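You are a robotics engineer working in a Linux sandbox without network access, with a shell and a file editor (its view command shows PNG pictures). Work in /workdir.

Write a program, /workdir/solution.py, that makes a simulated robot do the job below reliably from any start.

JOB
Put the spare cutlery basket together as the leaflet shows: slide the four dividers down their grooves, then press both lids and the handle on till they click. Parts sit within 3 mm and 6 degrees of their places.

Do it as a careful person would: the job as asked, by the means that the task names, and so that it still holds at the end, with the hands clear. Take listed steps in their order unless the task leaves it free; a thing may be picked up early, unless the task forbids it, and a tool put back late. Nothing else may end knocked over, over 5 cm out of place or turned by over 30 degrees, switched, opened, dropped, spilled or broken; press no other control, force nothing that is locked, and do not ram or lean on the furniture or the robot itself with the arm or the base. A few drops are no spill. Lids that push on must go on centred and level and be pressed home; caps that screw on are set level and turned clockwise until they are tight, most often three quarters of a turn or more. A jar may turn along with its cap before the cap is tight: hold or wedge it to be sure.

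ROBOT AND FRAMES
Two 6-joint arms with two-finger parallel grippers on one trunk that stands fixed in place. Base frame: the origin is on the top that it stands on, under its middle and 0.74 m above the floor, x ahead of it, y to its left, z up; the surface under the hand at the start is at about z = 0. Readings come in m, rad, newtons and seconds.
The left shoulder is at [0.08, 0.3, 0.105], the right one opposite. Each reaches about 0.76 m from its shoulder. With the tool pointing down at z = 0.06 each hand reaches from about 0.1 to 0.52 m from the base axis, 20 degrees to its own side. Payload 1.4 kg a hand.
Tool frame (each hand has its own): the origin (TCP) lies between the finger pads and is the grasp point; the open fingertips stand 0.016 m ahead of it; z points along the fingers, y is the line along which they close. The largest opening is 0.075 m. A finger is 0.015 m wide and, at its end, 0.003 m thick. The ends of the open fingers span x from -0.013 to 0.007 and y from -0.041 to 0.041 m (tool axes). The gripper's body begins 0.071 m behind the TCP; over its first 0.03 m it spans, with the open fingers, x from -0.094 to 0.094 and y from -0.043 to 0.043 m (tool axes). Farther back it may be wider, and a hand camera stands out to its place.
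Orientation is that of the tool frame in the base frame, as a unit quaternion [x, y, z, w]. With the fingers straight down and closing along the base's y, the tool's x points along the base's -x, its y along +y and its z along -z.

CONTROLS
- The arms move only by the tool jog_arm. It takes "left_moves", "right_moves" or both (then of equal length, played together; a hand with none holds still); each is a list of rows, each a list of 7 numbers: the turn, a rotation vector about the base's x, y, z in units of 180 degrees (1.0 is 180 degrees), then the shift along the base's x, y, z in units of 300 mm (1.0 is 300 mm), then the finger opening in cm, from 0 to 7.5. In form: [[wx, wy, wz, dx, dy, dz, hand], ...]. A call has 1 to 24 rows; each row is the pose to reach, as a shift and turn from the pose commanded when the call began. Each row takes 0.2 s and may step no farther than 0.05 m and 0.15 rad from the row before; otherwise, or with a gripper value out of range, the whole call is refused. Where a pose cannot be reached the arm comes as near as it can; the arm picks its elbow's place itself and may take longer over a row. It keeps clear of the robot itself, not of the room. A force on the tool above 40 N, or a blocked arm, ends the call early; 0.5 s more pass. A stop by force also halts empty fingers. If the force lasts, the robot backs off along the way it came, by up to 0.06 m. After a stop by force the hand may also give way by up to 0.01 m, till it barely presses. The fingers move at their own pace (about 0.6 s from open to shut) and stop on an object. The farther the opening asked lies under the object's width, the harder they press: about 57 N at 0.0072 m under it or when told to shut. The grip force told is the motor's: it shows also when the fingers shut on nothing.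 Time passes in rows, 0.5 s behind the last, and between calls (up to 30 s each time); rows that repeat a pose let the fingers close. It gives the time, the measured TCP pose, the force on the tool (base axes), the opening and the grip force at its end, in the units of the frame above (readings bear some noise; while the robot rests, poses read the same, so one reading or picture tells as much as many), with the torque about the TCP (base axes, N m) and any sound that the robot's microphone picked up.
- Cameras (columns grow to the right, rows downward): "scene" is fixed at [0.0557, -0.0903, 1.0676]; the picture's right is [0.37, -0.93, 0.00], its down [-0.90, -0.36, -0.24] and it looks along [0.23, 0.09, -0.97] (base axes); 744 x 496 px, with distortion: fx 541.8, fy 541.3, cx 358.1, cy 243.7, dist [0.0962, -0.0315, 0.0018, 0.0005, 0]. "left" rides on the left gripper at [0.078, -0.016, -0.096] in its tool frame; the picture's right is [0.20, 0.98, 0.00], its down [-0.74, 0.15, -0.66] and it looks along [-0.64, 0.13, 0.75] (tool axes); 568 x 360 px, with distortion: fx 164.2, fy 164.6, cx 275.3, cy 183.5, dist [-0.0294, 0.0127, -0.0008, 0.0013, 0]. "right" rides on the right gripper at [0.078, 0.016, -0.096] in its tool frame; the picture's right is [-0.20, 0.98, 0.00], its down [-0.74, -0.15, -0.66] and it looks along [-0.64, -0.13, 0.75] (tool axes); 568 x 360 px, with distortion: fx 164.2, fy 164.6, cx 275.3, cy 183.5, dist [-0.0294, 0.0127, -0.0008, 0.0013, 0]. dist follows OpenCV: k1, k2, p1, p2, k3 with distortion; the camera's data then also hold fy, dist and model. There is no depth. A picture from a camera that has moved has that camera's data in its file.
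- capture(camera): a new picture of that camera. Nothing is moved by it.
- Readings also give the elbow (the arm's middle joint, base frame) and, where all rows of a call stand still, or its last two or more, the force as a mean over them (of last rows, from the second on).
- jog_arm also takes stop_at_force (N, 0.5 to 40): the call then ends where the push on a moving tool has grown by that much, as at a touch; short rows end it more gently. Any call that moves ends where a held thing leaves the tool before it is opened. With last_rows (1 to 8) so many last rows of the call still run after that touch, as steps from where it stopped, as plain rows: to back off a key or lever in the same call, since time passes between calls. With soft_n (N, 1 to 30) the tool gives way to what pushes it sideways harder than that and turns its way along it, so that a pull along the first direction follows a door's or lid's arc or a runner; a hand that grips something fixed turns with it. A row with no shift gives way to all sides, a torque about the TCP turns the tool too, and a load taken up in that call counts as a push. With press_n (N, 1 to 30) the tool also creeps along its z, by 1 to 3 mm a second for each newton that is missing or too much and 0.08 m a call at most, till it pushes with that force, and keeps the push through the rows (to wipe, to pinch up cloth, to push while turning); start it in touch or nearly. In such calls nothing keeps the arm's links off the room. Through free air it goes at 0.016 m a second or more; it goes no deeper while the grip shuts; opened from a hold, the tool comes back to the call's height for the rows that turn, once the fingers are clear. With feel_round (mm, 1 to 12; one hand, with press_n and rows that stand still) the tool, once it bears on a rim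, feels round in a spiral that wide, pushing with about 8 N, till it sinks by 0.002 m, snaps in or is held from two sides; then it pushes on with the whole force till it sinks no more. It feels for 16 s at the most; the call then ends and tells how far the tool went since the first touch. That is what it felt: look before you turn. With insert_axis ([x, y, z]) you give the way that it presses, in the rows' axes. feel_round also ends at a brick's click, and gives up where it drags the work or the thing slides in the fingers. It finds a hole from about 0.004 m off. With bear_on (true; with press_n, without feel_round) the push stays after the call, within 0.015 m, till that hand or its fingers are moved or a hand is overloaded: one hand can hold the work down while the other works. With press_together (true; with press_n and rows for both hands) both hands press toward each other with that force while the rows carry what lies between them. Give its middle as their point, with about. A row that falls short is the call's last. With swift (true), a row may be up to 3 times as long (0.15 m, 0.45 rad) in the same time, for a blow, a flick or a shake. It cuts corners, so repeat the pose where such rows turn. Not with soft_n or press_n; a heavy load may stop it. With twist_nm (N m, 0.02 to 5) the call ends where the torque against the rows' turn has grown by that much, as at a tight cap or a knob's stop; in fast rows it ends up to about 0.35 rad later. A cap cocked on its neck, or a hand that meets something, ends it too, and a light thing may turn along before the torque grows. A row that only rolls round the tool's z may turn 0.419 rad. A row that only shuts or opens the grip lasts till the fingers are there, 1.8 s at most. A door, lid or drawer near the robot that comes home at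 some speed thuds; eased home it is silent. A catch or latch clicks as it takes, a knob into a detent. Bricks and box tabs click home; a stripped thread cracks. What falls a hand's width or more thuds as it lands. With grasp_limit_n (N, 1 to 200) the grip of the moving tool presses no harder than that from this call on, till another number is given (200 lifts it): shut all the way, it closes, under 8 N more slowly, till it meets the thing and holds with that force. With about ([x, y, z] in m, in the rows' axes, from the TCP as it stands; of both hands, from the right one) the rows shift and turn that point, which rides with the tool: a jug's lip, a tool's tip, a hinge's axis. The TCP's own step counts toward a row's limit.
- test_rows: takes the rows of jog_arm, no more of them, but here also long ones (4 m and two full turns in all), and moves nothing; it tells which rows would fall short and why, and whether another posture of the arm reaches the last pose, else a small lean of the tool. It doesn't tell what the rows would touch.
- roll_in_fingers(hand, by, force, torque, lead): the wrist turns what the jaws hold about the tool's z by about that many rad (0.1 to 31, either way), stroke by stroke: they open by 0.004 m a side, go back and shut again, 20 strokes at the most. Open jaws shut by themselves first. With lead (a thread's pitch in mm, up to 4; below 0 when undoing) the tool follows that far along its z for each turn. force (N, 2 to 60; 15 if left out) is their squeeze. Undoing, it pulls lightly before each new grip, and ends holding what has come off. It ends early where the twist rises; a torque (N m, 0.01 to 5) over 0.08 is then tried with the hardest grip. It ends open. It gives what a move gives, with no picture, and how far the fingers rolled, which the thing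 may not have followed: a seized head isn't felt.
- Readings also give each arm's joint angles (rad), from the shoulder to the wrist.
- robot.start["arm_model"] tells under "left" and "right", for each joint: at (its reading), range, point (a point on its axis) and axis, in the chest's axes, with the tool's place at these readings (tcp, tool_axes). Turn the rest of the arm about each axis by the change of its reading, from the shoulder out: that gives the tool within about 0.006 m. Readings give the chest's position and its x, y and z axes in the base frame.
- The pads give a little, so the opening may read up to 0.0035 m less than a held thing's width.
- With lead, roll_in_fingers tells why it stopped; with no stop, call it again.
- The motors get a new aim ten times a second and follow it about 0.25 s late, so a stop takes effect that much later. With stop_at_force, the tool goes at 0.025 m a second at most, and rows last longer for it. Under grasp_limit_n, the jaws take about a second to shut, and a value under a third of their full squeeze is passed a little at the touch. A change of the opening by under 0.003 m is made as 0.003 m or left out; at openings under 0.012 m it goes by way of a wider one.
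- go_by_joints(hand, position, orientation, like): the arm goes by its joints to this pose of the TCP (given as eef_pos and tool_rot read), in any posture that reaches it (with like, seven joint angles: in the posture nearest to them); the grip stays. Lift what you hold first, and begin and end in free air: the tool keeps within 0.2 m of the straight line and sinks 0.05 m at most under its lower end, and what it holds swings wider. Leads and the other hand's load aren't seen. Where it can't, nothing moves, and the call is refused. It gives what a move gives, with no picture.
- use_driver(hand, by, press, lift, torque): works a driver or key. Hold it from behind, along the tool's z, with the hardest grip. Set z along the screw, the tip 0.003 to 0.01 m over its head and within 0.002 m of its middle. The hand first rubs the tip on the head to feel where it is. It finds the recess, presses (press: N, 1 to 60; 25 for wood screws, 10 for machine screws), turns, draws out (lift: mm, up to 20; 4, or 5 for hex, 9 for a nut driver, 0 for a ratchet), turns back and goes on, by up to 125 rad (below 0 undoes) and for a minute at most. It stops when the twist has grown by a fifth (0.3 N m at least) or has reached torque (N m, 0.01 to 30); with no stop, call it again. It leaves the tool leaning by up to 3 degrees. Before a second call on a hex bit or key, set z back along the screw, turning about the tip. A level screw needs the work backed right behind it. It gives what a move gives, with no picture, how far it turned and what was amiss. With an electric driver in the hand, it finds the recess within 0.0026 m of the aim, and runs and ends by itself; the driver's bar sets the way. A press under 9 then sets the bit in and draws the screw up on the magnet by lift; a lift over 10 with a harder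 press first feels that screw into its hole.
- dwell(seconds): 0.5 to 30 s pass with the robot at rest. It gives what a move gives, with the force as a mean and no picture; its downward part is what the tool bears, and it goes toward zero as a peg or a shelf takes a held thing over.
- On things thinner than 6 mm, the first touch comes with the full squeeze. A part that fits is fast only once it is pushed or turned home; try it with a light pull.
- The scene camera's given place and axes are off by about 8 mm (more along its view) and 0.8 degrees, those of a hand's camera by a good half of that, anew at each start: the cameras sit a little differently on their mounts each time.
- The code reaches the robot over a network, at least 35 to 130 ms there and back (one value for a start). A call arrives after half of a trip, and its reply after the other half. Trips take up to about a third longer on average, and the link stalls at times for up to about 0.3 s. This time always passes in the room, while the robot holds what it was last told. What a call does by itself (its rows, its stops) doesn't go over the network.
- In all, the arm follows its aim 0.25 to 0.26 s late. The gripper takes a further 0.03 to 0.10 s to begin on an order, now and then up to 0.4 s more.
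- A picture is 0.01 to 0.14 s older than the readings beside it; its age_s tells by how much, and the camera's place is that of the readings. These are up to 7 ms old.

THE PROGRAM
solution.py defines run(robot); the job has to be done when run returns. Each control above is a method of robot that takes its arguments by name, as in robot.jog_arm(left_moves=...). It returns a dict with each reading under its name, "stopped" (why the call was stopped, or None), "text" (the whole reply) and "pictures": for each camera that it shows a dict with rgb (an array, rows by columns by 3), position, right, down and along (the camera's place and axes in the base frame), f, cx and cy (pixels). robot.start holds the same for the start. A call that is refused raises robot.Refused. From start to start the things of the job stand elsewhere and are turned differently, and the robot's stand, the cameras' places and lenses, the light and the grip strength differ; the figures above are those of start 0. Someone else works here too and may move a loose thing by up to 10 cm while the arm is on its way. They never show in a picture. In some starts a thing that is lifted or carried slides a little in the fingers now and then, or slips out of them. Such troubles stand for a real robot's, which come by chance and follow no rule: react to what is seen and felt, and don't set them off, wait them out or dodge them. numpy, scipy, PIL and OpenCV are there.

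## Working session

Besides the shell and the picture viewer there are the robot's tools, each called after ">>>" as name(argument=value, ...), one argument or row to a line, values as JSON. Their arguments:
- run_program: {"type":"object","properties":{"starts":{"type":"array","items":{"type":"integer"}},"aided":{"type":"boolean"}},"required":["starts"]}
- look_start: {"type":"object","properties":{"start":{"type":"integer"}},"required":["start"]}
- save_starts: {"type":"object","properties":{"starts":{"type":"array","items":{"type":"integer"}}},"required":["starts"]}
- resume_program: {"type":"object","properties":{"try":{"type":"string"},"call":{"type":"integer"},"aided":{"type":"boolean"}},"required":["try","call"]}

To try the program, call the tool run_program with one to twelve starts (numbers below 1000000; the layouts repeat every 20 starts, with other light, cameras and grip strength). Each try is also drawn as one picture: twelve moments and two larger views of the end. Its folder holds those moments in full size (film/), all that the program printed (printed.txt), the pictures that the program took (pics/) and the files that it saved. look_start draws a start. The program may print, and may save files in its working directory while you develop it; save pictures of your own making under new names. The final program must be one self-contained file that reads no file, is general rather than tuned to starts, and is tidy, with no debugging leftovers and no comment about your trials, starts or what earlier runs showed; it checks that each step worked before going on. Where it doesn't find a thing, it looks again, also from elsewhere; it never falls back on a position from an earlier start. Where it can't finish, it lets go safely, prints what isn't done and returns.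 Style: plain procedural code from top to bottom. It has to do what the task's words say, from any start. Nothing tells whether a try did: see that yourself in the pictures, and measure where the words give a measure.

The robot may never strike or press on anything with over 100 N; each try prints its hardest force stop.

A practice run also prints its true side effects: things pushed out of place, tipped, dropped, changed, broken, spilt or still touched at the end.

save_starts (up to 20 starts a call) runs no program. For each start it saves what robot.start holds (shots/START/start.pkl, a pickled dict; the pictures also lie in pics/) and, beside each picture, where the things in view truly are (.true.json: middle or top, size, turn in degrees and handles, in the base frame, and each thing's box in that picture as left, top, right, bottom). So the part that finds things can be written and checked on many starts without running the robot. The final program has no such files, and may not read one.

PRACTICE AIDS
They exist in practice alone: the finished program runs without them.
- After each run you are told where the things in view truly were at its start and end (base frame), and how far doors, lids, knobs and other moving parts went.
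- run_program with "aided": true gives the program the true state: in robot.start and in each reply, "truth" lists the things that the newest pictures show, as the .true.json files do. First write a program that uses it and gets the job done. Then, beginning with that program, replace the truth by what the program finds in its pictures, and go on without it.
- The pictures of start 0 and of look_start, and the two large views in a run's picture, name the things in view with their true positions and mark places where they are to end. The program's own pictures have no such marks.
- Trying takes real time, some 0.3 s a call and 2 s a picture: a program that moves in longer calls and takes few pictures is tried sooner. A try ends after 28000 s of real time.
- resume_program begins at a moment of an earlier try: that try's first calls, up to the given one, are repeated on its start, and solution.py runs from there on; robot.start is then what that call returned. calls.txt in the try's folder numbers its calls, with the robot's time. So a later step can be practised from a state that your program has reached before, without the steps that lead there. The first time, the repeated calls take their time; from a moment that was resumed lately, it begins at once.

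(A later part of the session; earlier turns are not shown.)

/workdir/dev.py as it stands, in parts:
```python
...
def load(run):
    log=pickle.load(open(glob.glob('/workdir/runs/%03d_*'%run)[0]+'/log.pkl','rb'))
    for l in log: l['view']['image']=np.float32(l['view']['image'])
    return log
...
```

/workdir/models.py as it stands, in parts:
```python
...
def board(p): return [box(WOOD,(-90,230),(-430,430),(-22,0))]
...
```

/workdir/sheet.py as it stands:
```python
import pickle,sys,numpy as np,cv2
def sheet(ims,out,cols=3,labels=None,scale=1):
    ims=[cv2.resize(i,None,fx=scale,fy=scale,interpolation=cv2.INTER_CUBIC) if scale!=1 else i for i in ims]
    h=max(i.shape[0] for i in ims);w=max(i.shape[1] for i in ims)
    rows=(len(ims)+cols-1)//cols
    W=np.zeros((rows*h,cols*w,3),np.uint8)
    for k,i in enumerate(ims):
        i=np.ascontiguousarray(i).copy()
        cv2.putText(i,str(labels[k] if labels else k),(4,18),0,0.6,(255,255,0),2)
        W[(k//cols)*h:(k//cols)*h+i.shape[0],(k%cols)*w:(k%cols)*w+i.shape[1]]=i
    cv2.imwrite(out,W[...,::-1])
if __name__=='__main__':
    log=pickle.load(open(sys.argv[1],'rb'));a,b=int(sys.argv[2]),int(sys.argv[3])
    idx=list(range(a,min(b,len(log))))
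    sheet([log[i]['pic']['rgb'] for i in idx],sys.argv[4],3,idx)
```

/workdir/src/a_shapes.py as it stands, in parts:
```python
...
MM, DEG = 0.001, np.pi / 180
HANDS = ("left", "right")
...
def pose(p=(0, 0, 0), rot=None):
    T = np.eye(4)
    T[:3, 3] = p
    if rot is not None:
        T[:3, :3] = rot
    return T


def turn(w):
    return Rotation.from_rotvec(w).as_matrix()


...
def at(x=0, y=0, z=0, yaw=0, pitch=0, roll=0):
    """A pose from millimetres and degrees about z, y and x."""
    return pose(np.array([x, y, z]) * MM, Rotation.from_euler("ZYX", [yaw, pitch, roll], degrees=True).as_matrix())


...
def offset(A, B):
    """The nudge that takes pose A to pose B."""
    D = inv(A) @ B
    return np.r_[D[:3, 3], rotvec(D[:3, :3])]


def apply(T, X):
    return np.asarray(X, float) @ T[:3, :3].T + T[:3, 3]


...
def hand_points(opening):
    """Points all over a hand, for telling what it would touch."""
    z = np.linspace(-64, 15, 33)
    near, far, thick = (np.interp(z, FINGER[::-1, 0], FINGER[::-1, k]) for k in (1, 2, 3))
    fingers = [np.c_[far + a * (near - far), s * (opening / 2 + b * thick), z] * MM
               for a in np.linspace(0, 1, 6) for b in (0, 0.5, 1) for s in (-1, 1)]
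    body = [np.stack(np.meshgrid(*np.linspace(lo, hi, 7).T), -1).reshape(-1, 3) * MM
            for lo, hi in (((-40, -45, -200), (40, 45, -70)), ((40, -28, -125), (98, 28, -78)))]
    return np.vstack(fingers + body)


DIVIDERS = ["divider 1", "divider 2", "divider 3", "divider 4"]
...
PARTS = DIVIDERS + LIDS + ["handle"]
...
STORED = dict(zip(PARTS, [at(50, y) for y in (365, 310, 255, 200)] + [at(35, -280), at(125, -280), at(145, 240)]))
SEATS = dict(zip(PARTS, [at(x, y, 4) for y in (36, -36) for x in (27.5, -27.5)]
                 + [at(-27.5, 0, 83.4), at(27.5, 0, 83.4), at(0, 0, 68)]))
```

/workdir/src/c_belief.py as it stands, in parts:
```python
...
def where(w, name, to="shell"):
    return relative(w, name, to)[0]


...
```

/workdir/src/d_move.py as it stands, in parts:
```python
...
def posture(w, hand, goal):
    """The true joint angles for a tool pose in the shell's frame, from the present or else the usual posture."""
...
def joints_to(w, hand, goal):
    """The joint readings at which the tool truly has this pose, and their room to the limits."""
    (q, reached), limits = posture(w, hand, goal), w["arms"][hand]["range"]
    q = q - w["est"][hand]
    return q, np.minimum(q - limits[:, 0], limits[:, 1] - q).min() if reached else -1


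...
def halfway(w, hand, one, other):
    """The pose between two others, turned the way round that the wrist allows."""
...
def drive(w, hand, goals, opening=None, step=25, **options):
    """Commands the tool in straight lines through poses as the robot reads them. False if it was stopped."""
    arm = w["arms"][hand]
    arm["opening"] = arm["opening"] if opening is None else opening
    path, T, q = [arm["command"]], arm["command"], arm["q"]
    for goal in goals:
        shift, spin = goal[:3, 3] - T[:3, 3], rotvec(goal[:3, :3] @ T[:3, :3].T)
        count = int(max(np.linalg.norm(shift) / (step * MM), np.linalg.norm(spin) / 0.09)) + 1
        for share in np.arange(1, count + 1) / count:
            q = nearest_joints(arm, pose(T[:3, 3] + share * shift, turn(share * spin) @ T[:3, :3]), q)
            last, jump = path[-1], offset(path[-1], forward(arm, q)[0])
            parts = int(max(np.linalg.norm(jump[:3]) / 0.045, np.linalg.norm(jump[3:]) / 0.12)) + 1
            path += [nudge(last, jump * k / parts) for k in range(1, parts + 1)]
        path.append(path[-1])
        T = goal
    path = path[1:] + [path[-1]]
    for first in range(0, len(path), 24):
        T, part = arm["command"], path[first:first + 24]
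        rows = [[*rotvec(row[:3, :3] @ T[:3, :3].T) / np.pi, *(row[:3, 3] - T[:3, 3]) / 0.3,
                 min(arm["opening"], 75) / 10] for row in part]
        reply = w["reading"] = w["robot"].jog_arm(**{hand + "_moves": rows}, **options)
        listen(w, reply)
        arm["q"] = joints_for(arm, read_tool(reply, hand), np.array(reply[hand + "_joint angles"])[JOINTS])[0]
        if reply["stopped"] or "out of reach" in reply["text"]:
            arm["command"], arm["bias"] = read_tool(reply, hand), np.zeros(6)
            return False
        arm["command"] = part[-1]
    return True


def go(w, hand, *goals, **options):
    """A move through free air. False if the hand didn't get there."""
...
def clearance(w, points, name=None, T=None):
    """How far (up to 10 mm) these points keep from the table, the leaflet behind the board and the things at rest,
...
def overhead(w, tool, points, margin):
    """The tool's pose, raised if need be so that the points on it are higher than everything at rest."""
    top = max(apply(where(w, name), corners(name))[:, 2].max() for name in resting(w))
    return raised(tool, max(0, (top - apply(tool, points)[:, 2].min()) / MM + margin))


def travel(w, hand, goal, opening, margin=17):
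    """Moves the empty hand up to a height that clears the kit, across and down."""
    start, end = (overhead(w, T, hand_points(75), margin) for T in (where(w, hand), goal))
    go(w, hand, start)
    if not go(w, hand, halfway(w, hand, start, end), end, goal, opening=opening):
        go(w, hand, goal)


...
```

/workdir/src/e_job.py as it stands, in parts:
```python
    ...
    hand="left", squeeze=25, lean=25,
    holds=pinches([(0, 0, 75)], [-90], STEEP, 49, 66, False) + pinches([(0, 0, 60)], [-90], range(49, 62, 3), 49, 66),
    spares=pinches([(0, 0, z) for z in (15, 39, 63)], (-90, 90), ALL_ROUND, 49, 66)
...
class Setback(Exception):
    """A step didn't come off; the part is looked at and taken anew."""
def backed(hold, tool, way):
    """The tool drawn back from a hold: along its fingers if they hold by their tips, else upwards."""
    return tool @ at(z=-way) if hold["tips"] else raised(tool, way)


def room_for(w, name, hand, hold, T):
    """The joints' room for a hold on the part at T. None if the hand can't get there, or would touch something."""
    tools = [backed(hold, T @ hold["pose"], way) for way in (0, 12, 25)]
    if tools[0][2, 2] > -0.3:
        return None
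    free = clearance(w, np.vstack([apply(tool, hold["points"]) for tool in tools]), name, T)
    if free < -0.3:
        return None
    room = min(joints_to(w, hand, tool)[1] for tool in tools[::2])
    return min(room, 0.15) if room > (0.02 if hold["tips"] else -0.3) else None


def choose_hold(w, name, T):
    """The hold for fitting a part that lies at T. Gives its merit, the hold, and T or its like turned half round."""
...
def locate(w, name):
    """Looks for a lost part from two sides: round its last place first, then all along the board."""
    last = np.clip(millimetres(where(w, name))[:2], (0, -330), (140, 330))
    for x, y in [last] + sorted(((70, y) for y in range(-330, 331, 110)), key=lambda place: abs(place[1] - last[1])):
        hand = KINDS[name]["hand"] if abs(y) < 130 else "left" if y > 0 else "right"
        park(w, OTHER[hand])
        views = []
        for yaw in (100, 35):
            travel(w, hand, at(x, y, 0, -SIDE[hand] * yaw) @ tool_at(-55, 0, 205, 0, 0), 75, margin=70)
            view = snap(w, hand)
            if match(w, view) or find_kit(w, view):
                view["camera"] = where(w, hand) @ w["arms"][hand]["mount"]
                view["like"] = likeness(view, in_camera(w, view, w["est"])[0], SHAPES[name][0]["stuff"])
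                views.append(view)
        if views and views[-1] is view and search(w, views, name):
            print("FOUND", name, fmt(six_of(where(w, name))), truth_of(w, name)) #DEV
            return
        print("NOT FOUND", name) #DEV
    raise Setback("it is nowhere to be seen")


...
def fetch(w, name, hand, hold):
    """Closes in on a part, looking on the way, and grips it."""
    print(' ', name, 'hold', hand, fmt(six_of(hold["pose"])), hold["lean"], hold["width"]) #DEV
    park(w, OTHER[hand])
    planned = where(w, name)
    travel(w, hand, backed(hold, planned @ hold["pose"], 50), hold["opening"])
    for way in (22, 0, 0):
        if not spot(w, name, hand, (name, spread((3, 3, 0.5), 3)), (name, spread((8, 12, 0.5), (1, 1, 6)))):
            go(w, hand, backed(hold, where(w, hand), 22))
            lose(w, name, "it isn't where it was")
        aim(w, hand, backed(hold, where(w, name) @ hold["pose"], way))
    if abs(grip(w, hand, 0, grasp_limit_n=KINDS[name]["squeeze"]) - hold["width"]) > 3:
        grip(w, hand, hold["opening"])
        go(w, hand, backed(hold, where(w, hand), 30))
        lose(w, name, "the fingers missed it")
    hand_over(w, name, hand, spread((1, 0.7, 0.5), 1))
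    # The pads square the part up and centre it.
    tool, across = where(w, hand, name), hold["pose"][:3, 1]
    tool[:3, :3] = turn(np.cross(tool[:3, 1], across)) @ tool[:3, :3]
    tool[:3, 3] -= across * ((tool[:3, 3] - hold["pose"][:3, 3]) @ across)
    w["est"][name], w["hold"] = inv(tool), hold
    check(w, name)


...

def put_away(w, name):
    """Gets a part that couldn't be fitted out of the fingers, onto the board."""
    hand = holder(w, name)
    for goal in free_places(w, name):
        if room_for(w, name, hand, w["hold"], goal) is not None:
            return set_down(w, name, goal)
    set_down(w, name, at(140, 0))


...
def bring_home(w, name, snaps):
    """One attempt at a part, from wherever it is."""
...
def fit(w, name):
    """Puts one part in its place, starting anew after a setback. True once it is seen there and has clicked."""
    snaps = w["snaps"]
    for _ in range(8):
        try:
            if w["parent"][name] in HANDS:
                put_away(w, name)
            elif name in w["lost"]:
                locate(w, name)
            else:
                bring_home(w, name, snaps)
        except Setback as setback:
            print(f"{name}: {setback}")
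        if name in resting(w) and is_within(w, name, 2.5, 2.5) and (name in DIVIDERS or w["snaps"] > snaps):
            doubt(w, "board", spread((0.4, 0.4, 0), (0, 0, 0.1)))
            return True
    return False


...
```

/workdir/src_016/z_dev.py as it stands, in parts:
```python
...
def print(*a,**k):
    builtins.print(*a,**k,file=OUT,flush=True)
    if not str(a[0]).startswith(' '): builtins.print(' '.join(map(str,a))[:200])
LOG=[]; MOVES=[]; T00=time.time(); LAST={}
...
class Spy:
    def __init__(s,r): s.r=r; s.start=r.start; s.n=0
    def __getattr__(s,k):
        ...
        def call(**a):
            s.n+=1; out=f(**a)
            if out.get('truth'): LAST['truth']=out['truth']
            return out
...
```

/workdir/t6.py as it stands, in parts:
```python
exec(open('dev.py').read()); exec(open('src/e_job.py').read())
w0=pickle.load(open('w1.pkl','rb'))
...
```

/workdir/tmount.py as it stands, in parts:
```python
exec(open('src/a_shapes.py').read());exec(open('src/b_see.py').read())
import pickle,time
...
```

```bash
cd /workdir && cat src_016/e_job.py && sed -n '/^def halfway/,/^def drive/p;/^def park/,$p' src_016/d_move.py && sed -n '/^def search/,$p' src_016/c_belief.py
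```

```text
# ---------------------------------------------------------------- the job

# For each kind of part: the hand that takes it, where, how wide it is there and how hard it is held; its poses
# on the seat (from above) while it is lined up and while it enters; how low and how near its feet then have to be;
# the ways in which it may lie on the board.
DIVIDER = dict(hand="left", holds=[(0, 0, 75)], lean=25, opening=66, width=49, squeeze=25, feet=[(-24, 0, 0), (24, 0, 0)],
               above=at(z=96), entry=[[at(z=89.5)], [at(z=84), at(z=79), at(z=73), at(z=64)]], entered=70, play=4,
               rests=[at(0, 39, 2, roll=90), at(0, -39, 2, roll=-90), at()])
LID = dict(hand="right", holds=[(0, 0, 30.5)], lean=15, opening=30, width=5, squeeze=200, feet=[(0, -97, 0), (0, 97, 0)],
           above=at(y=2.5, z=20, roll=2), entered=4.6, play=4, rests=[at()],
           entry=[[at(y=2.5, z=13, roll=2)], [at(y=2.5, z=9.5, roll=2), at(y=2.5, z=6, roll=2), at(y=-2.5, z=6, roll=2),
                                             at(y=-0.3, z=6, roll=2)],
                  [at(y=-0.5, z=3, roll=1), at(y=-1), at(-2, -2, yaw=1), at(2, -2, yaw=-1)]])
HANDLE = dict(hand="left", holds=[(0, 40, 99.5), (0, 15, 101)], lean=28, opening=45, width=18, squeeze=200,
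              feet=[(0, -113, 0), (0, 113, 0)], above=at(z=34), entered=15, play=9,
              entry=[[at(z=26.5)], [at(z=21), at(z=17), at(z=12), at(z=6)]],
              rests=[at(-50, 0, 9.1, pitch=90), at(50, 0, 9.1, pitch=-90), at()])
KINDS = {**dict.fromkeys(DIVIDERS, DIVIDER), **dict.fromkeys(LIDS, LID), "handle": HANDLE}


class Setback(Exception):
    """A step didn't come off; the part is looked for and taken anew."""


def survey(w):
    """Raises both hands and looks for the kit, from further places if need be."""
    for hand in HANDS:
        x, y, _ = millimetres(w["arms"][hand]["command"])
        drive(w, hand, [tool_at(x, y, 145, 0, 8), tool_at(x, y, 200, 0, 25)])
    for x, y, z, yaw in ((300, 200, 230, 55), (260, 130, 250, 35), (330, 260, 230, 75)):
        for hand in HANDS:
            drive(w, hand, [tool_at(x, SIDE[hand] * y, z, -SIDE[hand] * yaw, 30)])
        for hand in HANDS:
            if find_kit(w, snap(w, hand)):
                look(w, OTHER[hand])
                return True
    return False


def locate(w, name):
    """Looks for a part that isn't where it was: round its last place first, then all over the board."""
    kind, last = KINDS[name], millimetres(where(w, name))[:2]
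    spots = sorted(((x, y) for x in (0, 130) for y in range(-360, 361, 120)), key=lambda s: np.linalg.norm(s - last))
    for x, y in [np.clip(last, (0, -360), (130, 360))] + spots:
        hand = kind["hand"] if abs(y) < 130 else "left" if y > 0 else "right"
        park(w, OTHER[hand])
        travel(w, hand, tool_at(x, y, 175, -SIDE[hand] * 75, 0), opening=75)
        view = snap(w, hand)
        match(w, view)
        places = [(at(x + a, y + b, 0, yaw) @ rest, spread(25.5 - 25 * abs(rest[2, :3]), 0.5 + 18 * abs(rest[2, :3])))
                  for a in range(-90, 91, 60) for b in range(-90, 91, 60) for yaw in (0, 45, 90, 135) for rest in kind["rests"]]
        if search(w, view, name, places):
            print("FOUND", name, six_of(where(w, name))) #DEV
            return
        print("NOT FOUND", name) #DEV
        raise Setback("dev stop") #DEV
    raise Setback("it is nowhere to be seen")


def spot(w, name, hand, *doubts):
    """Looks at a part; if it fits badly, searches for it with each of these doubts. Gives the quality of the fit."""
    view = snap(w, hand)
    fits = match(w, view)
    quality = fits[name][0] * (fits[name][1] > 150) if fits else 0
    for unsure, cov in doubts:
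        if quality < SURE:
            quality = refit(w, view, name, quality, unsure, cov)
    return quality


def lose(w, name, reason):
    """The part's pose is no longer known."""
    if w["parent"][name] != "shell":
        hand_over(w, name, "shell", 0)
    w["lost"].add(name)
    raise Setback(reason)


def choose_hold(w, name, place):
    """The tool's pose on the part that leaves the joints most room where it lies and at its seat."""
    kind, tried = KINDS[name], []
    hand = kind["hand"]
    for yaw in (0, 180):
        lying = where(w, name) @ at(yaw=yaw)
        for lean in range(10, 41, 3):
            hold = tool_at(*place, -SIDE[hand] * 90, lean)
            here, there = (min(joints_to(w, hand, raised(T, z) @ hold)[1] for z in (0, 25))
                           for T in (lying, raised(SEATS[name], min(kind["entered"], 64))))
            facing = -SIDE[hand] * (lying @ hold)[1, 2]
            tried.append((min(there, 0.15) + 0.4 * min(here, 0.15) + 0.1 * facing - 0.003 * abs(lean - kind["lean"]),
                          yaw, hold, lying, lean, here, there))
    _, yaw, hold, lying, *more = max(tried, key=lambda t: t[0])
    print(' ', name, 'hold', place, yaw, more) #DEV
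    if yaw:
        assume(w, name, lying, spread(2, 1))
    return hold


def fetch(w, name, place):
    kind = KINDS[name]
    hand, hold = kind["hand"], choose_hold(w, name, place)
    park(w, OTHER[hand])
    travel(w, hand, raised(where(w, name) @ hold, 50), opening=kind["opening"])
    for height in (22, 0, 0):
        if spot(w, name, hand, (name, spread((3, 3, 0.5), 3)), (name, spread((8, 12, 0.5), (1, 1, 6)))) < GOOD + 0.05:
            lose(w, name, "it isn't where it was")
        aim(w, hand, raised(where(w, name) @ hold, height))
    if abs(grip(w, hand, 0, grasp_limit_n=kind["squeeze"]) - kind["width"]) > 3:
        grip(w, hand, kind["opening"])
        raise Setback("the fingers missed it")
    hand_over(w, name, hand, spread((1, 0.7, 0.5), 1))
    # The pads square the part up and centre it.
    tool = where(w, hand, name)
    tool[:3, :3] = turn(np.cross(tool[:3, 1], hold[:3, 1])) @ tool[:3, :3]
    tool[:3, 3] -= hold[:3, 1] * ((tool[:3, 3] - hold[:3, 3]) @ hold[:3, 1])
    w["est"][name] = inv(tool)
    check(w, name)


def holder(w, name):
    """The hand that holds the part, if it still does."""
    hand = w["parent"][name]
    if abs(1000 * w["reading"][hand + "_finger_gap"] - KINDS[name]["width"]) > 3:
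        lose(w, name, "it slipped out of the fingers")
    return hand


def check(w, name, watched=False):
    """Looks at a part in the fingers, and finds it again if it has slid; the other hand may look too."""
    hand = holder(w, name)
    quality = spot(w, name, hand, (name, spread(1.5, 2)), (name, spread(6, 9)))
    if watched:
        quality = min(quality, spot(w, name, OTHER[hand], (hand, np.eye(6) * (0.6 * DEG) ** 2)))
    if quality < GOOD + 0.05: print("UNSEEN", name, quality) #DEV
    return quality > GOOD + 0.05


def steer(w, name, goal, **options):
    """Brings the held part to a pose."""
    hand = holder(w, name)
    return aim(w, hand, goal @ where(w, hand, name), **options)


def feet(name, T):
    return apply(T, np.array(KINDS[name]["feet"]) * MM) / MM


def has_entered(w, name, margin=0):
    kind, T = KINDS[name], inv(SEATS[name]) @ where(w, name)
    off = min((feet(name, T @ at(yaw=yaw)) - kind["feet"] for yaw in (0, 180)), key=np.linalg.norm)
    return T[2, 2] > 0.97 and off[:, 2].max() + margin < kind["entered"] and np.abs(off[:, :2]).max() < kind["play"]


def carry(w, name):
    """Lifts the part clear of everything and brings it over its seat."""
    hand, over = holder(w, name), raised(SEATS[name], 112 - millimetres(SEATS[name])[2])
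    go(w, hand, raised(where(w, hand), 32), step=12)
    check(w, name)
    end = over @ where(w, hand, name)
    start = raised(where(w, hand), max(0, millimetres(end)[2] - millimetres(where(w, hand))[2]))
    go(w, hand, start, halfway(w, hand, start, end))
    check(w, name)
    go(w, hand, over @ where(w, hand, name))
    check(w, name)


def lower(w, name, goal):
    """Steers the held part down to a pose. False if it has caught on something."""
    steer(w, name, goal)
    return millimetres(where(w, name))[2] < millimetres(goal)[2] + 6.3


def line_up(w, name, goal):
    """Looks and corrects until the held part's feet are where the goal has them."""
    for _ in range(9):
        seen = check(w, name, name == "handle")
        if seen and np.abs((feet(name, where(w, name)) - feet(name, goal)) * [1, 0.7, 0.4]).max() < 0.7:
            return
        steer(w, name, goal)


def enter(w, name):
    """Lines the held part up over its seat and lowers it in; if it catches on the rim, it tries a little aside."""
    kind = KINDS[name]
    if name == "handle":
        travel(w, "right", tool_at(-55, -125, 140, 48, 35), opening=0)
    for x, y in ((0, 0), (0, 0), (0.8, 0), (-0.8, 0), (0, 1), (0, -1), (0, 0)):
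        seat = SEATS[name] @ at(x, y)
        steer(w, name, seat @ kind["above"])
        check(w, name, name == "handle")
        for stage in kind["entry"][:-1]:
            if all(lower(w, name, seat @ T) for T in stage):
                line_up(w, name, seat @ stage[-1])
        for T in kind["entry"][-1]:
            if not lower(w, name, seat @ T) or has_entered(w, name, 1):
                break
        check(w, name, name == "handle")
        if has_entered(w, name):
            return
        print("CAUGHT", name, (feet(name, where(w, name)) - feet(name, seat)).round(1).tolist()) #DEV
        hand = holder(w, name)
        go(w, hand, raised(where(w, hand), max(0, 98 - millimetres(where(w, name))[2])), step=8)
    raise Setback("it wouldn't go in")


def let_go(w, name, opening):
    hand = w["parent"][name]
    hand_over(w, name, "shell", spread(0.5, 0.5))
    grip(w, hand, opening)
    go(w, hand, raised(where(w, hand), 30))


def slide_home(w, name):
    hand = holder(w, name)
    for z in (50, 34):
        steer(w, name, raised(SEATS[name], z))
    let_go(w, name, 60)
    assume(w, name, SEATS[name], spread((0.5, 0.5, 2), 0.5))
    quality = spot(w, name, hand, (name, spread((0.5, 0.5, 15), 0.5)))
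    print(' ', name, 'home', quality, six_of(where(w, name))) #DEV


def press_home(w, name, snaps):
    hand, seat = holder(w, name), SEATS[name]
    goal = seat @ where(w, hand, name)
    for force in (6, 11, 16, 21, 26, 30, 34, 38, 42):
        aim(w, hand, goal, force, seat[:3, 3])
        if w["snaps"] > snaps:
            break
    aim(w, hand, goal, 1)
    doubt(w, hand, np.eye(6) * (0.3 * DEG) ** 2)
    check(w, name)
    print(' ', name, 'snaps', w["snaps"] - snaps, force) #DEV
    let_go(w, name, KINDS[name]["opening"])
    look(w, hand)
    if w["snaps"] == snaps:
        raise Setback("it didn't click")


def fit(w, name):
    """Puts one part in its place, starting anew after a setback."""
    kind = KINDS[name]
    for attempt in range(4):
        try:
            if name in w["lost"]:
                locate(w, name)
            snaps, inside = w["snaps"], has_entered(w, name)
            fetch(w, name, kind["holds"][-1 if inside else 0])
            if not inside:
                carry(w, name)
                enter(w, name)
            if name in DIVIDERS:
                slide_home(w, name)
            else:
                press_home(w, name, snaps)
            doubt(w, "board", spread((0.4, 0.4, 0), (0, 0, 0.1)))
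            return True
        except Setback as setback:
            print(f"{name}: {setback}")
            if w["parent"][name] in HANDS or "dev" in str(setback) or name not in LIDS and name in w["lost"]: #DEV
                if name in w["lost"] and "dev" not in str(setback): #DEV
                    try: locate(w, name) #DEV
                    except Setback: pass #DEV
                return False #DEV
    return False


def run(robot):
    w = new_world(robot)
    if not survey(w):
        print("The kit wasn't found; nothing is done.")
        return
    for name in PARTS:
        if not fit(w, name):
            print("Not done:", ", ".join(PARTS[PARTS.index(name):]))
            break
    for hand in HANDS[::-1]:
        park(w, hand, 200)
def halfway(w, hand, one, other):
    """The pose between two others, turned the way round that the wrist allows."""
    spin = rotvec(one[:3, :3].T @ other[:3, :3])
    angle = np.linalg.norm(spin) + 1e-9
    ways = [pose((one[:3, 3] + other[:3, 3]) / 2, one[:3, :3] @ turn(spin * share))
            for share in [0.5] + [0.5 - np.pi / angle] * int(angle > 2)]
    return max(ways, key=lambda T: joints_to(w, hand, T)[1])


def drive(w, hand, goals, opening=None, step=25, **options):
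def park(w, hand, height=135):
    goal = tool_at(0, SIDE[hand] * 310, max(180, height), -SIDE[hand] * 60, 30)
    if np.linalg.norm(millimetres(where(w, hand)) - millimetres(goal)) > 40:
        travel(w, hand, goal, height, opening=75)


def look(w, hand):
    return match(w, snap(w, hand))
def search(w, view, name, places):
    """Searches a picture for a lost part, from each of these poses with its covariance."""
    label, _, _ = render(*ray_grid(view), in_camera(w, view, w["est"])[0])
    bare = dict(view, valid=view["valid"] & np.isin(label // 6, (0, WOOD)))
    w["lost"].remove(name)
    known, guesses, found = (w["est"].copy(), w["cov"].copy()), [], []
    for T, cov in places:
        assume(w, name, T, cov)
        dx, score = rough(w, bare, [name], 3, np.zeros(SIZE))
        guesses.append((score, nudge(T, dx[SLOT[name]]), cov))
    for score, T, cov in sorted(guesses, key=lambda t: -t[0])[:8]:
        assume(w, name, T, cov / 4)
        found.append((refit(w, view, name, 0, name, spread(0.5, 0.5)), w["est"], w["cov"]))
        print('   guess %.2f' % score, fmt(six_of(T)), '%.2f' % found[-1][0], fmt(six_of(w["est"][name]))) #DEV
        w["est"], w["cov"] = known[0].copy(), known[1].copy()
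    quality, est, cov = max(found, key=lambda t: t[0])
    if quality:
        w["est"], w["cov"] = est, cov
    else:
        w["lost"].add(name)
    return quality > 0
```

```bash
cd /workdir && cp -r src src_017 && python - <<'EOF'
import re
def sub(path, old, new):
    s=open(path).read(); assert s.count(old)==1, (path, old, s.count(old)); open(path,'w').write(s.replace(old,new))

sub('src/d_move.py', '''    ways = [pose((one[:3, 3] + other[:3, 3]) / 2, one[:3, :3] @ turn(spin * share))
            for share in [0.5] + [0.5 - np.pi / angle] * int(angle > 2)]
    return max(ways, key=lambda T: joints_to(w, hand, T)[1])
''', '''    ways = [pose((one[:3, 3] + other[:3, 3]) / 2, one[:3, :3] @ turn(spin * share))
            for share in [0.5] + [0.5 - np.pi / angle] * int(angle > 1.2)]
    middle = (posture(w, hand, one)[0] + posture(w, hand, other)[0]) / 2
    return min(ways, key=lambda T: np.linalg.norm(posture(w, hand, T)[0] - middle))
''')
sub('src/d_move.py', '''        reply = w["reading"] = w["robot"].jog_arm(**{hand + "_moves": rows}, **options)
''', '''        try:
            reply = w["reading"] = w["robot"].jog_arm(**{hand + "_moves": rows}, **options)
        except w["robot"].Refused:
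            return False
''')
sub('src/d_move.py', '''    """Moves the empty hand up to a height that clears the kit, across and down."""
    start, end = (overhead(w, T, hand_points(75), margin) for T in (where(w, hand), goal))
    go(w, hand, start)
    if not go(w, hand, halfway(w, hand, start, end), end, goal, opening=opening):
        go(w, hand, goal)
''', '''    """Moves the empty hand up to a height that clears the kit, across and down. False if it can't get there."""
    start, end = (overhead(w, T, hand_points(75), margin) for T in (where(w, hand), goal))
    go(w, hand, start)
    if not go(w, hand, halfway(w, hand, start, end), end, opening=opening):
        go(w, hand, end)
    miss = offset(where(w, hand), end)
    arrived = np.linalg.norm(miss[:3]) < 25 * MM and np.linalg.norm(miss[3:]) < 30 * DEG
    if arrived and end[2, 3] > goal[2, 3] and not go(w, hand, goal):
        go(w, hand, goal)
    return arrived
''')
sub('src/a_shapes.py', '''for lo, hi in (((-40, -45, -200), (40, 45, -70)), ((40, -28, -125), (98, 28, -78)))]''',
 '''for lo, hi in (((-50, -53, -130), (50, 53, -66)), ((50, -36, -130), (106, 36, -72)), ((-80, -80, -230), (80, 80, -130)))]''')
sub('src/e_job.py', '''    if tools[0][2, 2] > -0.3:
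        return None
    free = clearance(w, np.vstack([apply(tool, hold["points"]) for tool in tools]), name, T)
    if free < -0.3:
        return None
''', '''    ends = apply(w["est"]["shell"] @ tools[0], [(0, 0, 0), (0, 0, -0.18)]) - w["arms"][hand]["points"][0]
    if tools[0][2, 2] > -0.55 or hold["tips"] and np.linalg.norm(ends[:, :2], axis=1).min() < 0.185:
        return None
    if clearance(w, np.vstack([apply(tool, hold["points"]) for tool in tools]), name, T) < -0.3:
        return None
''')
sub('src/e_job.py', 'range(49, 62, 3)', '(46, 49, 52, 55)')
sub('src/e_job.py', '''    planned = where(w, name)
    travel(w, hand, backed(hold, planned @ hold["pose"], 50), hold["opening"])
''', '''    if not travel(w, hand, backed(hold, where(w, name) @ hold["pose"], 50), hold["opening"]):
        raise Setback("the hand couldn't get to it")
''')
sub('src/e_job.py', '''    """Looks for a lost part from two sides: round its last place first, then all along the board."""''',
 '''    """Looks for a lost part from two sides: round its last place first, then all along the board. True if found."""''')
sub('src/e_job.py', '''            return
        print("NOT FOUND", name) #DEV
    raise Setback("it is nowhere to be seen")
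''', '''            return True
        print("NOT FOUND", name) #DEV
    return False
''')
sub('src/e_job.py', '''    raise Setback("it wouldn't go in")
''', '''    put_away(w, name)
    raise Setback("it wouldn't go in")
''')
sub('src/e_job.py', '''            if w["parent"][name] in HANDS:
                put_away(w, name)
            elif name in w["lost"]:
                locate(w, name)
            else:
                bring_home(w, name, snaps)
''', '''            if name not in w["lost"]:
                bring_home(w, name, snaps)
            elif not locate(w, name):
                print(f"{name}: it is nowhere to be seen")
                return False
''')
sub('src/z_dev.py', '''def __init__(s,r): s.r=r; s.start=r.start; s.n=0''', '''def __init__(s,r): s.r=r; s.start=r.start; s.n=0; s.Refused=r.Refused''')
sub('src/z_dev.py', '''            s.n+=1; out=f(**a)''', '''            if time.time()-T00>CAP: raise TimeoutError
            s.n+=1; out=f(**a)''')
sub('src/z_dev.py', "LOG=[];", "CAP=1500; LOG=[];")
EOF
cat > final.sh <<'EOF'
#!/bin/sh
cd /workdir/src && cat a_shapes.py b_see.py c_belief.py d_move.py e_job.py | grep -v '#DEV$' > ../solution.py
EOF
chmod +x final.sh; cat t6.py | head -30; cat dev.py
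```

```text
exec(open('dev.py').read()); exec(open('src/e_job.py').read())
w0=pickle.load(open('w1.pkl','rb'))
for sx,sy in((243,-115),(293,35),(293,-115)):
    w=copy.deepcopy(w0)
    for h in HANDS: w['est'][h]*=0
    w['est']['shell']=at(sx,sy,22); out=[]; t=time.time()
    for n in PARTS:
        w['est'][n]=STORED[n]; m,h,l=choose_hold(w,n,STORED[n]); out.append('%.2f/%s/%d'%(m,h and h['lean'],l[0,0]))
        w['est'][n]=SEATS[n]
    print(sx,sy,*out,'%.1fs'%(time.time()-t))
    w['est'].update(STORED)
    for p in((140,30,0),(-30,240,0),(-40,170,0),(20,40,90)):
        print('  flat',p,*['%5.2f'%choose_hold(w,'divider 1',at(*p,yaw)@DIVIDER['rests'][0])[0] for yaw in range(-180,180,30)])
    for n in('divider 1','lid 1','handle'):
        t=time.time(); P=list(free_places(w,n)); print('  ',n,len(P),'%.0fs'%(time.time()-t),*[fmt(np.r_[millimetres(T)[:2],np.degrees(np.arctan2(T[1,0],T[0,0])),T[2,1]]).replace('.0','') for T in P[:8]])
import os; os.environ['OMP_NUM_THREADS']='1';os.environ['OPENBLAS_NUM_THREADS']='1'
for f in 'a_shapes b_see c_belief d_move'.split(): exec(open(f'/workdir/src/{f}.py').read())
import pickle,time,copy,glob,sys
from sheet import sheet
np.set_printoptions(precision=2,suppress=True,linewidth=220)
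def six(d): return np.r_[d[:3]*1e3,d[3:]/DEG]
def six_of(T): return np.r_[T[:3,3]*1e3,rotvec(T[:3,:3])/DEG]
def load(run):
    log=pickle.load(open(glob.glob('/workdir/runs/%03d_*'%run)[0]+'/log.pkl','rb'))
    for l in log: l['view']['image']=np.float32(l['view']['image'])
    return log
def overlay(view,bodies,crop,scale,only=None,draw=True):
    x0,y0,x1,y1=crop
    im=cv2.resize(np.uint8(255*(view['image'][y0:y1,x0:x1]/255.)**.7),None,fx=scale,fy=scale,interpolation=cv2.INTER_CUBIC)
    if draw:
        lab,d,own=render(*ray_grid(view,(x0,y0,x1-x0,y1-y0),1,scale),bodies)
        lab=lab.astype(int)+100*(own+1)
        if only is not None: lab=np.where(np.isin(own,only),lab,0)
        e=np.zeros(lab.shape,bool); e[:-1]|=lab[:-1]!=lab[1:]; e[:,:-1]|=lab[:,:-1]!=lab[:,1:]
        im[e]=(im[e]*.35+np.array([255,0,0])*.65)
    return im
def fit_alone(view,bodies,n,levels=(2,2,1,1,1,1),prior=(3,3)):
    bodies=list(bodies); P=np.linalg.inv(spread(*prior))
    for s in levels:
        f=compare(view,bodies,[n],s)
        if n not in f: return bodies,0
        H,g,q,a=f[n]; bodies[n]=(bodies[n][0],nudge(bodies[n][1],np.linalg.solve(.05*H+P,.05*1.3*g)))
    return bodies,q
def fmt(v): return '['+' '.join('%.1f'%x for x in v)+']'
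```

```bash
cd /workdir && cat > t14.py <<'EOF'
exec(open('dev.py').read()); exec(open('src/e_job.py').read())
w0=pickle.load(open('w1.pkl','rb'))
for sx,sy in((243,-115),(243,35),(293,35),(293,-115)):
    w=copy.deepcopy(w0)
    for h in HANDS: w['est'][h]*=0
    w['est']['shell']=at(sx,sy,22); out=[]; t=time.time()
    for n in PARTS:
        w['est'][n]=STORED[n]; m,h,l=choose_hold(w,n,STORED[n]); out.append('%.2f/%s/%d'%(m,h and h['lean'],l[0,0]))
        w['est'][n]=SEATS[n]
    print(sx,sy,*out,'%.1fs'%(time.time()-t))
    w['est'].update(STORED)
    for n in DIVIDERS: w['est'][n]=SEATS[n]
    for p in((-45,-280),(-20,-340),(-30,-220),(35,-200),(35,-370),(-60,-280),(0,-280)):
        print('  lid',p,*['%5.2f'%choose_hold(w,'lid 1',at(*p,0,yaw))[0] for yaw in (-30,-15,0,15,30)])
EOF
python t14.py
```

```text
243 -115 0.25/25/1 0.25/25/1 0.24/31/1 0.25/28/1 0.20/10/1 0.23/16/1 0.26/28/1 13.5s
  lid (-45, -280)  0.23  0.23  0.18  0.18  0.18
  lid (-20, -340)  0.23  0.18  0.18  0.18  0.18
  lid (-30, -220)  0.23  0.23  0.23  0.18  0.18
  lid (35, -200)  0.23  0.23  0.23  0.23  0.13
  lid (35, -370)  0.23  0.19  0.18  0.18  0.18
  lid (-60, -280)  0.23  0.21  0.18  0.18  0.18
  lid (0, -280)  0.23  0.23  0.18  0.18  0.18
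243 35 0.17/19/1 0.22/25/1 0.25/25/1 0.25/25/1 0.23/16/1 0.23/16/1 0.20/28/1 10.6s
  lid (-45, -280)  0.23  0.23  0.23  0.23  0.23
  lid (-20, -340)  0.23  0.23  0.23  0.23  0.18
  lid (-30, -220)  0.23  0.23  0.23  0.23  0.23
  lid (35, -200)  0.23  0.23  0.23  0.23  0.23
  lid (35, -370)  0.23  0.23  0.23  0.20  0.18
  lid (-60, -280)  0.23  0.23  0.23  0.23  0.23
  lid (0, -280)  0.23  0.23  0.23  0.23  0.23
293 35 0.20/25/1 0.23/25/1 0.25/25/1 0.25/25/1 0.23/16/1 0.23/19/1 0.16/31/1 9.9s
  lid (-45, -280)  0.23  0.23  0.23  0.23  0.23
  lid (-20, -340)  0.23  0.23  0.23  0.23  0.18
  lid (-30, -220)  0.23  0.23  0.23  0.23  0.23
  lid (35, -200)  0.23  0.23  0.23  0.23  0.23
  lid (35, -370)  0.23  0.23  0.23  0.20  0.18
  lid (-60, -280)  0.23  0.23  0.23  0.23  0.23
  lid (0, -280)  0.23  0.23  0.23  0.23  0.23
293 -115 0.25/28/1 0.25/25/1 0.23/37/1 0.24/31/1 0.23/13/1 0.23/16/1 0.25/34/1 13.8s
  lid (-45, -280)  0.23  0.23  0.18  0.18  0.18
  lid (-20, -340)  0.23  0.22  0.18  0.18  0.18
  lid (-30, -220)  0.23  0.23  0.23  0.20  0.18
  lid (35, -200)  0.23  0.23  0.23  0.23  0.13
  lid (35, -370)  0.23  0.23  0.18  0.18  0.18
  lid (-60, -280)  0.23  0.23  0.18  0.18  0.18
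  lid (0, -280)  0.23  0.23  0.21  0.18  0.18
```

```bash
cd /workdir && ./build.sh e_job.py z_dev.py && python -c "import ast;ast.parse(open('solution.py').read())"
```

```text
(no output)
```

>>> run_program(
  starts=[1,7,27,48],
  aided=true,
)

```text
start 1: the program ran to its end; ended at 935 s after 360 calls; force stops 0; side effects: none; picture: runs/018_start1/film.png
truly, at the start (base frame, m): basket divider middle [0.343, 0.135, 0.061], turned -90.0 degrees; basket divider middle [0.343, 0.19, 0.061], turned -90.0 degrees; basket divider middle [0.343, 0.245, 0.061], turned -90.0 degrees; basket divider middle [0.343, 0.3, 0.061], turned -90.0 degrees; grid lid middle [0.328, -0.345, 0.035], turned -90.0 degrees; grid lid middle [0.418, -0.345, 0.035], turned -90.0 degrees; bow handle middle [0.438, 0.175, 0.073], turned -90.0 degrees; basket shell middle [0.293, -0.065, 0.067], turned -90.0 degrees; basket kit board middle [0.363, -0.065, 0.022], turned -90.0 degrees; basket leaflet middle [0.648, -0.091, 0.133], turned -89.0 degrees
truly, at the end (base frame, m): basket divider middle [0.266, -0.1, 0.065], turned -90.0 degrees; basket divider middle [0.321, -0.1, 0.065], turned -89.0 degrees; basket divider middle [0.265, -0.028, 0.065], turned -90.0 degrees; basket divider middle [0.322, -0.028, 0.065], turned -90.0 degrees; grid lid middle [0.266, -0.064, 0.118], turned -90.0 degrees; grid lid middle [0.321, -0.064, 0.118], turned -90.0 degrees; bow handle middle [0.293, -0.064, 0.141], turned -90.0 degrees; basket shell middle [0.293, -0.064, 0.067], turned -90.0 degrees; basket kit board middle [0.363, -0.065, 0.022], turned -90.0 degrees
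CAUGHT lid 1 [[0.3, 0.6, 3.1], [1.9, 0.6, 7.2]]
real 1433 cpu 583

start 7: the program ran to its end; ended at 932 s after 335 calls; force stops 0; side effects: none; picture: runs/018_start7/film.png
truly, at the start (base frame, m): basket divider middle [0.293, 0.085, 0.061], turned -90.0 degrees; basket divider middle [0.293, 0.14, 0.061], turned -90.0 degrees; basket divider middle [0.293, 0.195, 0.061], turned -90.0 degrees; basket divider middle [0.293, 0.25, 0.061], turned -90.0 degrees; grid lid middle [0.278, -0.395, 0.035], turned -90.0 degrees; grid lid middle [0.368, -0.395, 0.035], turned -90.0 degrees; bow handle middle [0.388, 0.125, 0.073], turned -90.0 degrees; basket leaflet middle [0.595, -0.177, 0.133], turned -88.0 degrees; basket kit board middle [0.313, -0.115, 0.022], turned -90.0 degrees; basket shell middle [0.243, -0.115, 0.067], turned -90.0 degrees
truly, at the end (base frame, m): basket divider middle [0.216, -0.15, 0.065], turned -90.0 degrees; basket divider middle [0.271, -0.151, 0.065], turned -91.0 degrees; basket divider middle [0.216, -0.078, 0.065], turned -90.0 degrees; basket divider middle [0.271, -0.078, 0.065], turned -90.0 degrees; grid lid middle [0.215, -0.114, 0.118], turned -90.0 degrees; grid lid middle [0.27, -0.115, 0.118], turned -90.0 degrees; bow handle middle [0.243, -0.114, 0.141], turned -90.0 degrees; basket shell middle [0.243, -0.114, 0.067], turned -90.0 degrees; basket kit board middle [0.313, -0.115, 0.022], turned -90.0 degrees; basket leaflet middle [0.595, -0.177, 0.133], turned -88.0 degrees
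CAUGHT divider 3 [[2.6, -1.4, 85.5], [2.6, -1.1, 86.3]]
real 1433 cpu 581

start 27: the program ran to its end; ended at 954 s after 347 calls; force stops 0; side effects: cb handle is still touched; picture: runs/018_start27/film.png
truly, at the start (base frame, m): basket divider middle [0.293, 0.085, 0.061], turned -90.0 degrees; basket divider middle [0.293, 0.14, 0.061], turned -90.0 degrees; basket divider middle [0.293, 0.195, 0.061], turned -90.0 degrees; basket divider middle [0.293, 0.25, 0.061], turned -90.0 degrees; grid lid middle [0.278, -0.395, 0.035], turned -90.0 degrees; grid lid middle [0.368, -0.395, 0.035], turned -90.0 degrees; bow handle middle [0.388, 0.125, 0.073], turned -90.0 degrees; basket leaflet middle [0.595, -0.177, 0.133], turned -88.0 degrees; basket kit board middle [0.313, -0.115, 0.022], turned -90.0 degrees; basket shell middle [0.243, -0.115, 0.067], turned -90.0 degrees
truly, at the end (base frame, m): basket divider middle [0.215, -0.151, 0.065], turned -90.0 degrees; basket divider middle [0.271, -0.151, 0.065], turned -90.0 degrees; basket divider middle [0.215, -0.079, 0.065], turned -90.0 degrees; basket divider middle [0.27, -0.079, 0.065], turned -90.0 degrees; grid lid middle [0.215, -0.115, 0.118], turned -90.0 degrees; grid lid middle [0.27, -0.115, 0.118], turned -90.0 degrees; bow handle middle [0.243, -0.115, 0.167], turned -90.0 degrees; basket shell middle [0.242, -0.115, 0.067], turned -90.0 degrees; basket kit board middle [0.313, -0.115, 0.022], turned -90.0 degrees; basket leaflet middle [0.595, -0.177, 0.133], turned -88.0 degrees
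CAUGHT lid 1 [[-0.0, 0.2, 0.6], [1.7, 0.1, 6.8]]
CRASH ~~~~~~~~~~~~~~~~~~^^^^^^^^^^^^^
  File "solution.py", line 1439, in call
    if time.time()-T00>CAP: raise TimeoutError
                            ^^^^^^^^^^^^^^^^^^
TimeoutError

real 1506 cpu 641

start 48: the program ran to its end; ended at 916 s after 303 calls; force stops 0; side effects: none; picture: runs/018_start48/film.png
truly, at the start (base frame, m): basket divider middle [0.343, 0.085, 0.061], turned -90.0 degrees; basket divider middle [0.343, 0.14, 0.061], turned -90.0 degrees; basket divider middle [0.343, 0.195, 0.061], turned -90.0 degrees; basket divider middle [0.343, 0.25, 0.061], turned -90.0 degrees; grid lid middle [0.328, -0.395, 0.035], turned -90.0 degrees; grid lid middle [0.418, -0.395, 0.035], turned -90.0 degrees; bow handle middle [0.438, 0.125, 0.073], turned -90.0 degrees; basket kit board middle [0.363, -0.115, 0.022], turned -90.0 degrees; basket shell middle [0.293, -0.115, 0.067], turned -90.0 degrees; basket leaflet middle [0.638, -0.115, 0.133], turned -90.0 degrees
truly, at the end (base frame, m): basket divider middle [0.265, -0.151, 0.065], turned -90.0 degrees; basket divider middle [0.321, -0.151, 0.065], turned -90.0 degrees; basket divider middle [0.265, -0.079, 0.065], turned -90.0 degrees; basket divider middle [0.321, -0.079, 0.065], turned -90.0 degrees; grid lid middle [0.266, -0.115, 0.118], turned -90.0 degrees; grid lid middle [0.321, -0.115, 0.118], turned -90.0 degrees; bow handle middle [0.293, -0.115, 0.141], turned -90.0 degrees; basket shell middle [0.293, -0.115, 0.067], turned -90.0 degrees; basket kit board middle [0.363, -0.115, 0.022], turned -90.0 degrees
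real 1426 cpu 612
```

```bash
cd /workdir && sed -i 's/CAP=1500/CAP=4000/' src/z_dev.py && for s in 1 7 27 48; do echo == $s; grep -n -A14 'lid 1 hold' runs/018_start$s/log.txt | cut -c1-170 | head -16; done; ls runs/018_start1; cat runs/018_start1/printed.txt
```

```text
== 1
200:  lid 1 hold right [0.0 0.0 30.5 -118.7 118.7 16.7] 16 5
201-  l #163 t446 [-26.3 -34.2 143.4] F [-2.1 2.8 -2.2] gap 59.6 
202-  l #164 t450 [1.5 310.5 178.6] F [-0.6 -1.0 -1.5] gap 74.6 
203-  r #165 t451 [-1.6 -308.5 180.4] F [0.3 0.7 1.3] gap 75.0 
204-  r #166 t454 [32.6 -278.6 136.9] F [-1.9 -0.7 -1.1] gap 30.7 
205-  r #167 t456 [35.4 -279.2 81.4] F [0.6 -0.1 0.9] gap 30.7 
206-   tried 0.87 -> 0.88  look 61 r j [0.3 0.5 0.9] s:93 b:80 l1:91 l2:88
207-  r #169 t462 [35.2 -278.3 53.5] F [-0.3 -1.0 1.2] gap 30.7 
208-   tried 0.89 -> 0.89  look 62 r j [-0.2 0.3 -0.3] s:90 b:80 l1:91 l2:90
209-  r #171 t467 [34.2 -280.2 30.4] F [3.5 -0.7 0.2] gap 30.7 
210-   tried 0.91 -> 0.90  look 63 r j [-1.0 -0.3 0.2] b:88 l1:90 l2:91
211-  r #173 t471 [34.4 -279.3 30.0] F [0.9 -0.8 0.6] gap 30.7 
212-  r #174 t472 [34.5 -279.5 30.1] F [0.1 0.1 1.4] gap 4.9 
213-   tried 0.89 -> 0.91  look 64 r j [-0.3 -0.1 0.1] s:89 b:87 l1:85 l2:92 l1[34.9 -279.4 0.0 0.4 0.3 0.1] true[-0.9 -1.5 -0.0] yaw 0 tilt 0
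214-  r #176 t477 l1[33.5 -279.3 31.1 0.4 0.6 0.1] F [2.5 -0.8 -1.0] gap 4.9 
== 7
252:  lid 1 hold right [0.0 0.0 30.5 -122.0 122.0 10.7] 10 5
253-  l #195 t528 [-27.0 -35.3 144.1] F [-0.1 0.9 -0.4] gap 59.6 
254-  l #196 t532 [1.6 308.6 179.4] F [-0.2 -0.4 0.0] gap 74.6 
255-  r #197 t533 [6.1 -310.7 178.4] F [-0.2 -0.1 0.6] gap 75.0 
256-  r #198 t536 [34.2 -280.7 137.8] F [-0.7 -0.4 -0.1] gap 30.0 
257-  r #199 t538 [34.3 -279.0 81.6] F [-0.4 -0.7 1.4] gap 30.0 
258-   tried 0.87 -> 0.85  look 75 r j [-3.2 -1.1 0.8] s:90 b:80 l1:89 l2:83
259-  r #201 t544 [34.3 -278.6 53.4] F [2.0 -2.6 2.5] gap 30.0 
260-   tried 0.86 -> 0.85  look 76 r j [0.1 -0.2 0.1] s:93 b:78 l1:89 l2:84
261-  r #203 t549 [34.2 -279.3 30.9] F [0.3 -0.4 1.0] gap 30.0 
262-   tried 0.88 -> 0.86  look 77 r j [-0.7 -0.1 -0.1] b:83 l1:88 l2:85
263-  r #205 t553 [34.2 -278.8 30.6] F [-0.2 1.3 0.5] gap 30.0 
264-  r #206 t555 [34.2 -278.6 30.6] F [1.6 0.2 1.8] gap 4.9 
265-   tried 0.86 -> 0.84  look 78 r j [-0.2 -0.3 0.1] b:79 l1:85 l2:85 l1[34.9 -279.0 0.0 0.4 0.1 0.0] true[-0.9 -0.9 -0.0] yaw 0 tilt 0
266-  r #208 t560 l1[32.9 -278.1 29.7 0.7 0.3 -0.1] F [0.4 0.3 -1.6] gap 4.9 
== 27
215:  lid 1 hold right [0.0 0.0 30.5 -122.0 122.0 10.7] 10 5
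216-  l #179 t463 [-27.5 -34.3 143.6] F [-0.8 0.3 0.1] gap 59.5 
217-  l #180 t467 [0.5 308.8 178.6] F [0.0 -1.9 0.6] gap 74.6 
218-  r #181 t468 [6.1 -313.5 181.3] F [0.0 -1.6 2.1] gap 74.9 
219-  r #182 t471 [35.7 -279.0 137.5] F [-1.4 0.1 0.0] gap 30.7 
220-  r #183 t472 [35.2 -279.3 81.9] F [-0.1 0.8 2.0] gap 30.7 
221-   tried 0.85 -> 0.87  look 68 r j [-5.5 -2.4 1.2] s:89 b:79 l1:91 l2:85
222-  r #185 t478 [35.4 -278.6 53.8] F [1.8 1.3 0.6] gap 30.7 
223-   tried 0.85 -> 0.86  look 69 r j [-0.6 -0.1 0.0] s:89 b:79 l1:89 l2:86
224-  r #187 t483 [35.5 -278.5 31.2] F [-0.6 -1.0 2.2] gap 30.7 
225-   tried 0.86 -> 0.87  look 70 r j [0.7 0.1 -0.4] b:82 l1:87 l2:88
226-  r #189 t487 [35.3 -279.4 31.1] F [-0.4 -0.1 1.2] gap 30.7 
227-  r #190 t489 [35.8 -279.4 30.9] F [0.0 -1.3 2.3] gap 4.8 
228-   tried 0.85 -> 0.87  look 71 r j [0.2 0.2 0.1] b:81 l1:80 l2:88 l1[36.8 -279.1 0.2 0.3 0.1 0.1] true[-1.8 -0.8 -0.2] yaw 0 tilt 0
229-   refit lid 1 lid 1 0.80 -> 0.82/5825 [-0.0 -0.1 0.0 -0.1 0.1 -0.0]
== 48
195:  lid 1 hold right [0.0 0.0 30.5 -120.4 120.4 13.7] 13 5
196-  l #167 t424 [-25.8 -38.5 143.2] F [1.1 -1.4 0.9] gap 59.7 
197-  l #168 t428 [-0.1 310.6 179.4] F [-0.8 0.2 -0.7] gap 74.7 
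198-  r #169 t430 [-5.8 -306.2 182.0] F [1.2 0.1 0.9] gap 75.0 
199-  r #170 t432 [33.7 -279.7 136.0] F [-2.5 0.8 -2.0] gap 30.3 
200-  r #171 t434 [33.1 -280.3 81.8] F [1.0 0.4 1.1] gap 30.3 
201-   tried 0.86 -> 0.85  look 62 r j [0.5 -5.2 -0.2] s:89 b:82 l1:88 l2:85
202-  r #173 t440 [34.1 -279.6 53.4] F [0.6 -1.3 0.3] gap 30.3 
203-   tried 0.85 -> 0.86  look 63 r j [0.2 -0.3 -0.0] s:92 b:79 l1:88 l2:85
204-  r #175 t444 [36.2 -279.5 33.1] F [-0.1 -0.8 1.5] gap 30.3 
205-   tried 0.86 -> 0.85  look 64 r j [0.4 0.4 -0.5] b:82 l1:86 l2:86
206-  r #177 t448 [35.8 -279.1 30.1] F [-0.7 -0.2 1.0] gap 30.3 
207-  r #178 t450 [35.3 -278.8 29.6] F [0.0 -1.7 1.3] gap 4.8 
208-   tried 0.86 -> 0.86  look 65 r j [-0.4 -0.1 0.3] b:82 l1:81 l2:87 l1[35.0 -279.0 0.1 0.4 -0.1 0.0] true[-1.0 0.1 -0.1] yaw 0 tilt 0
209-   refit lid 1 lid 1 0.81 -> 0.81/5862 [0.1 -0.1 -0.0 -0.2 -0.2 -0.1]
calls.txt
film
film.png
log.pkl
log.txt
moves.pkl
pics
printed.txt
solution.py
CAUGHT lid 1 [[0.3, 0.6, 3.1], [1.9, 0.6, 7.2]]
real 1433 cpu 583
```

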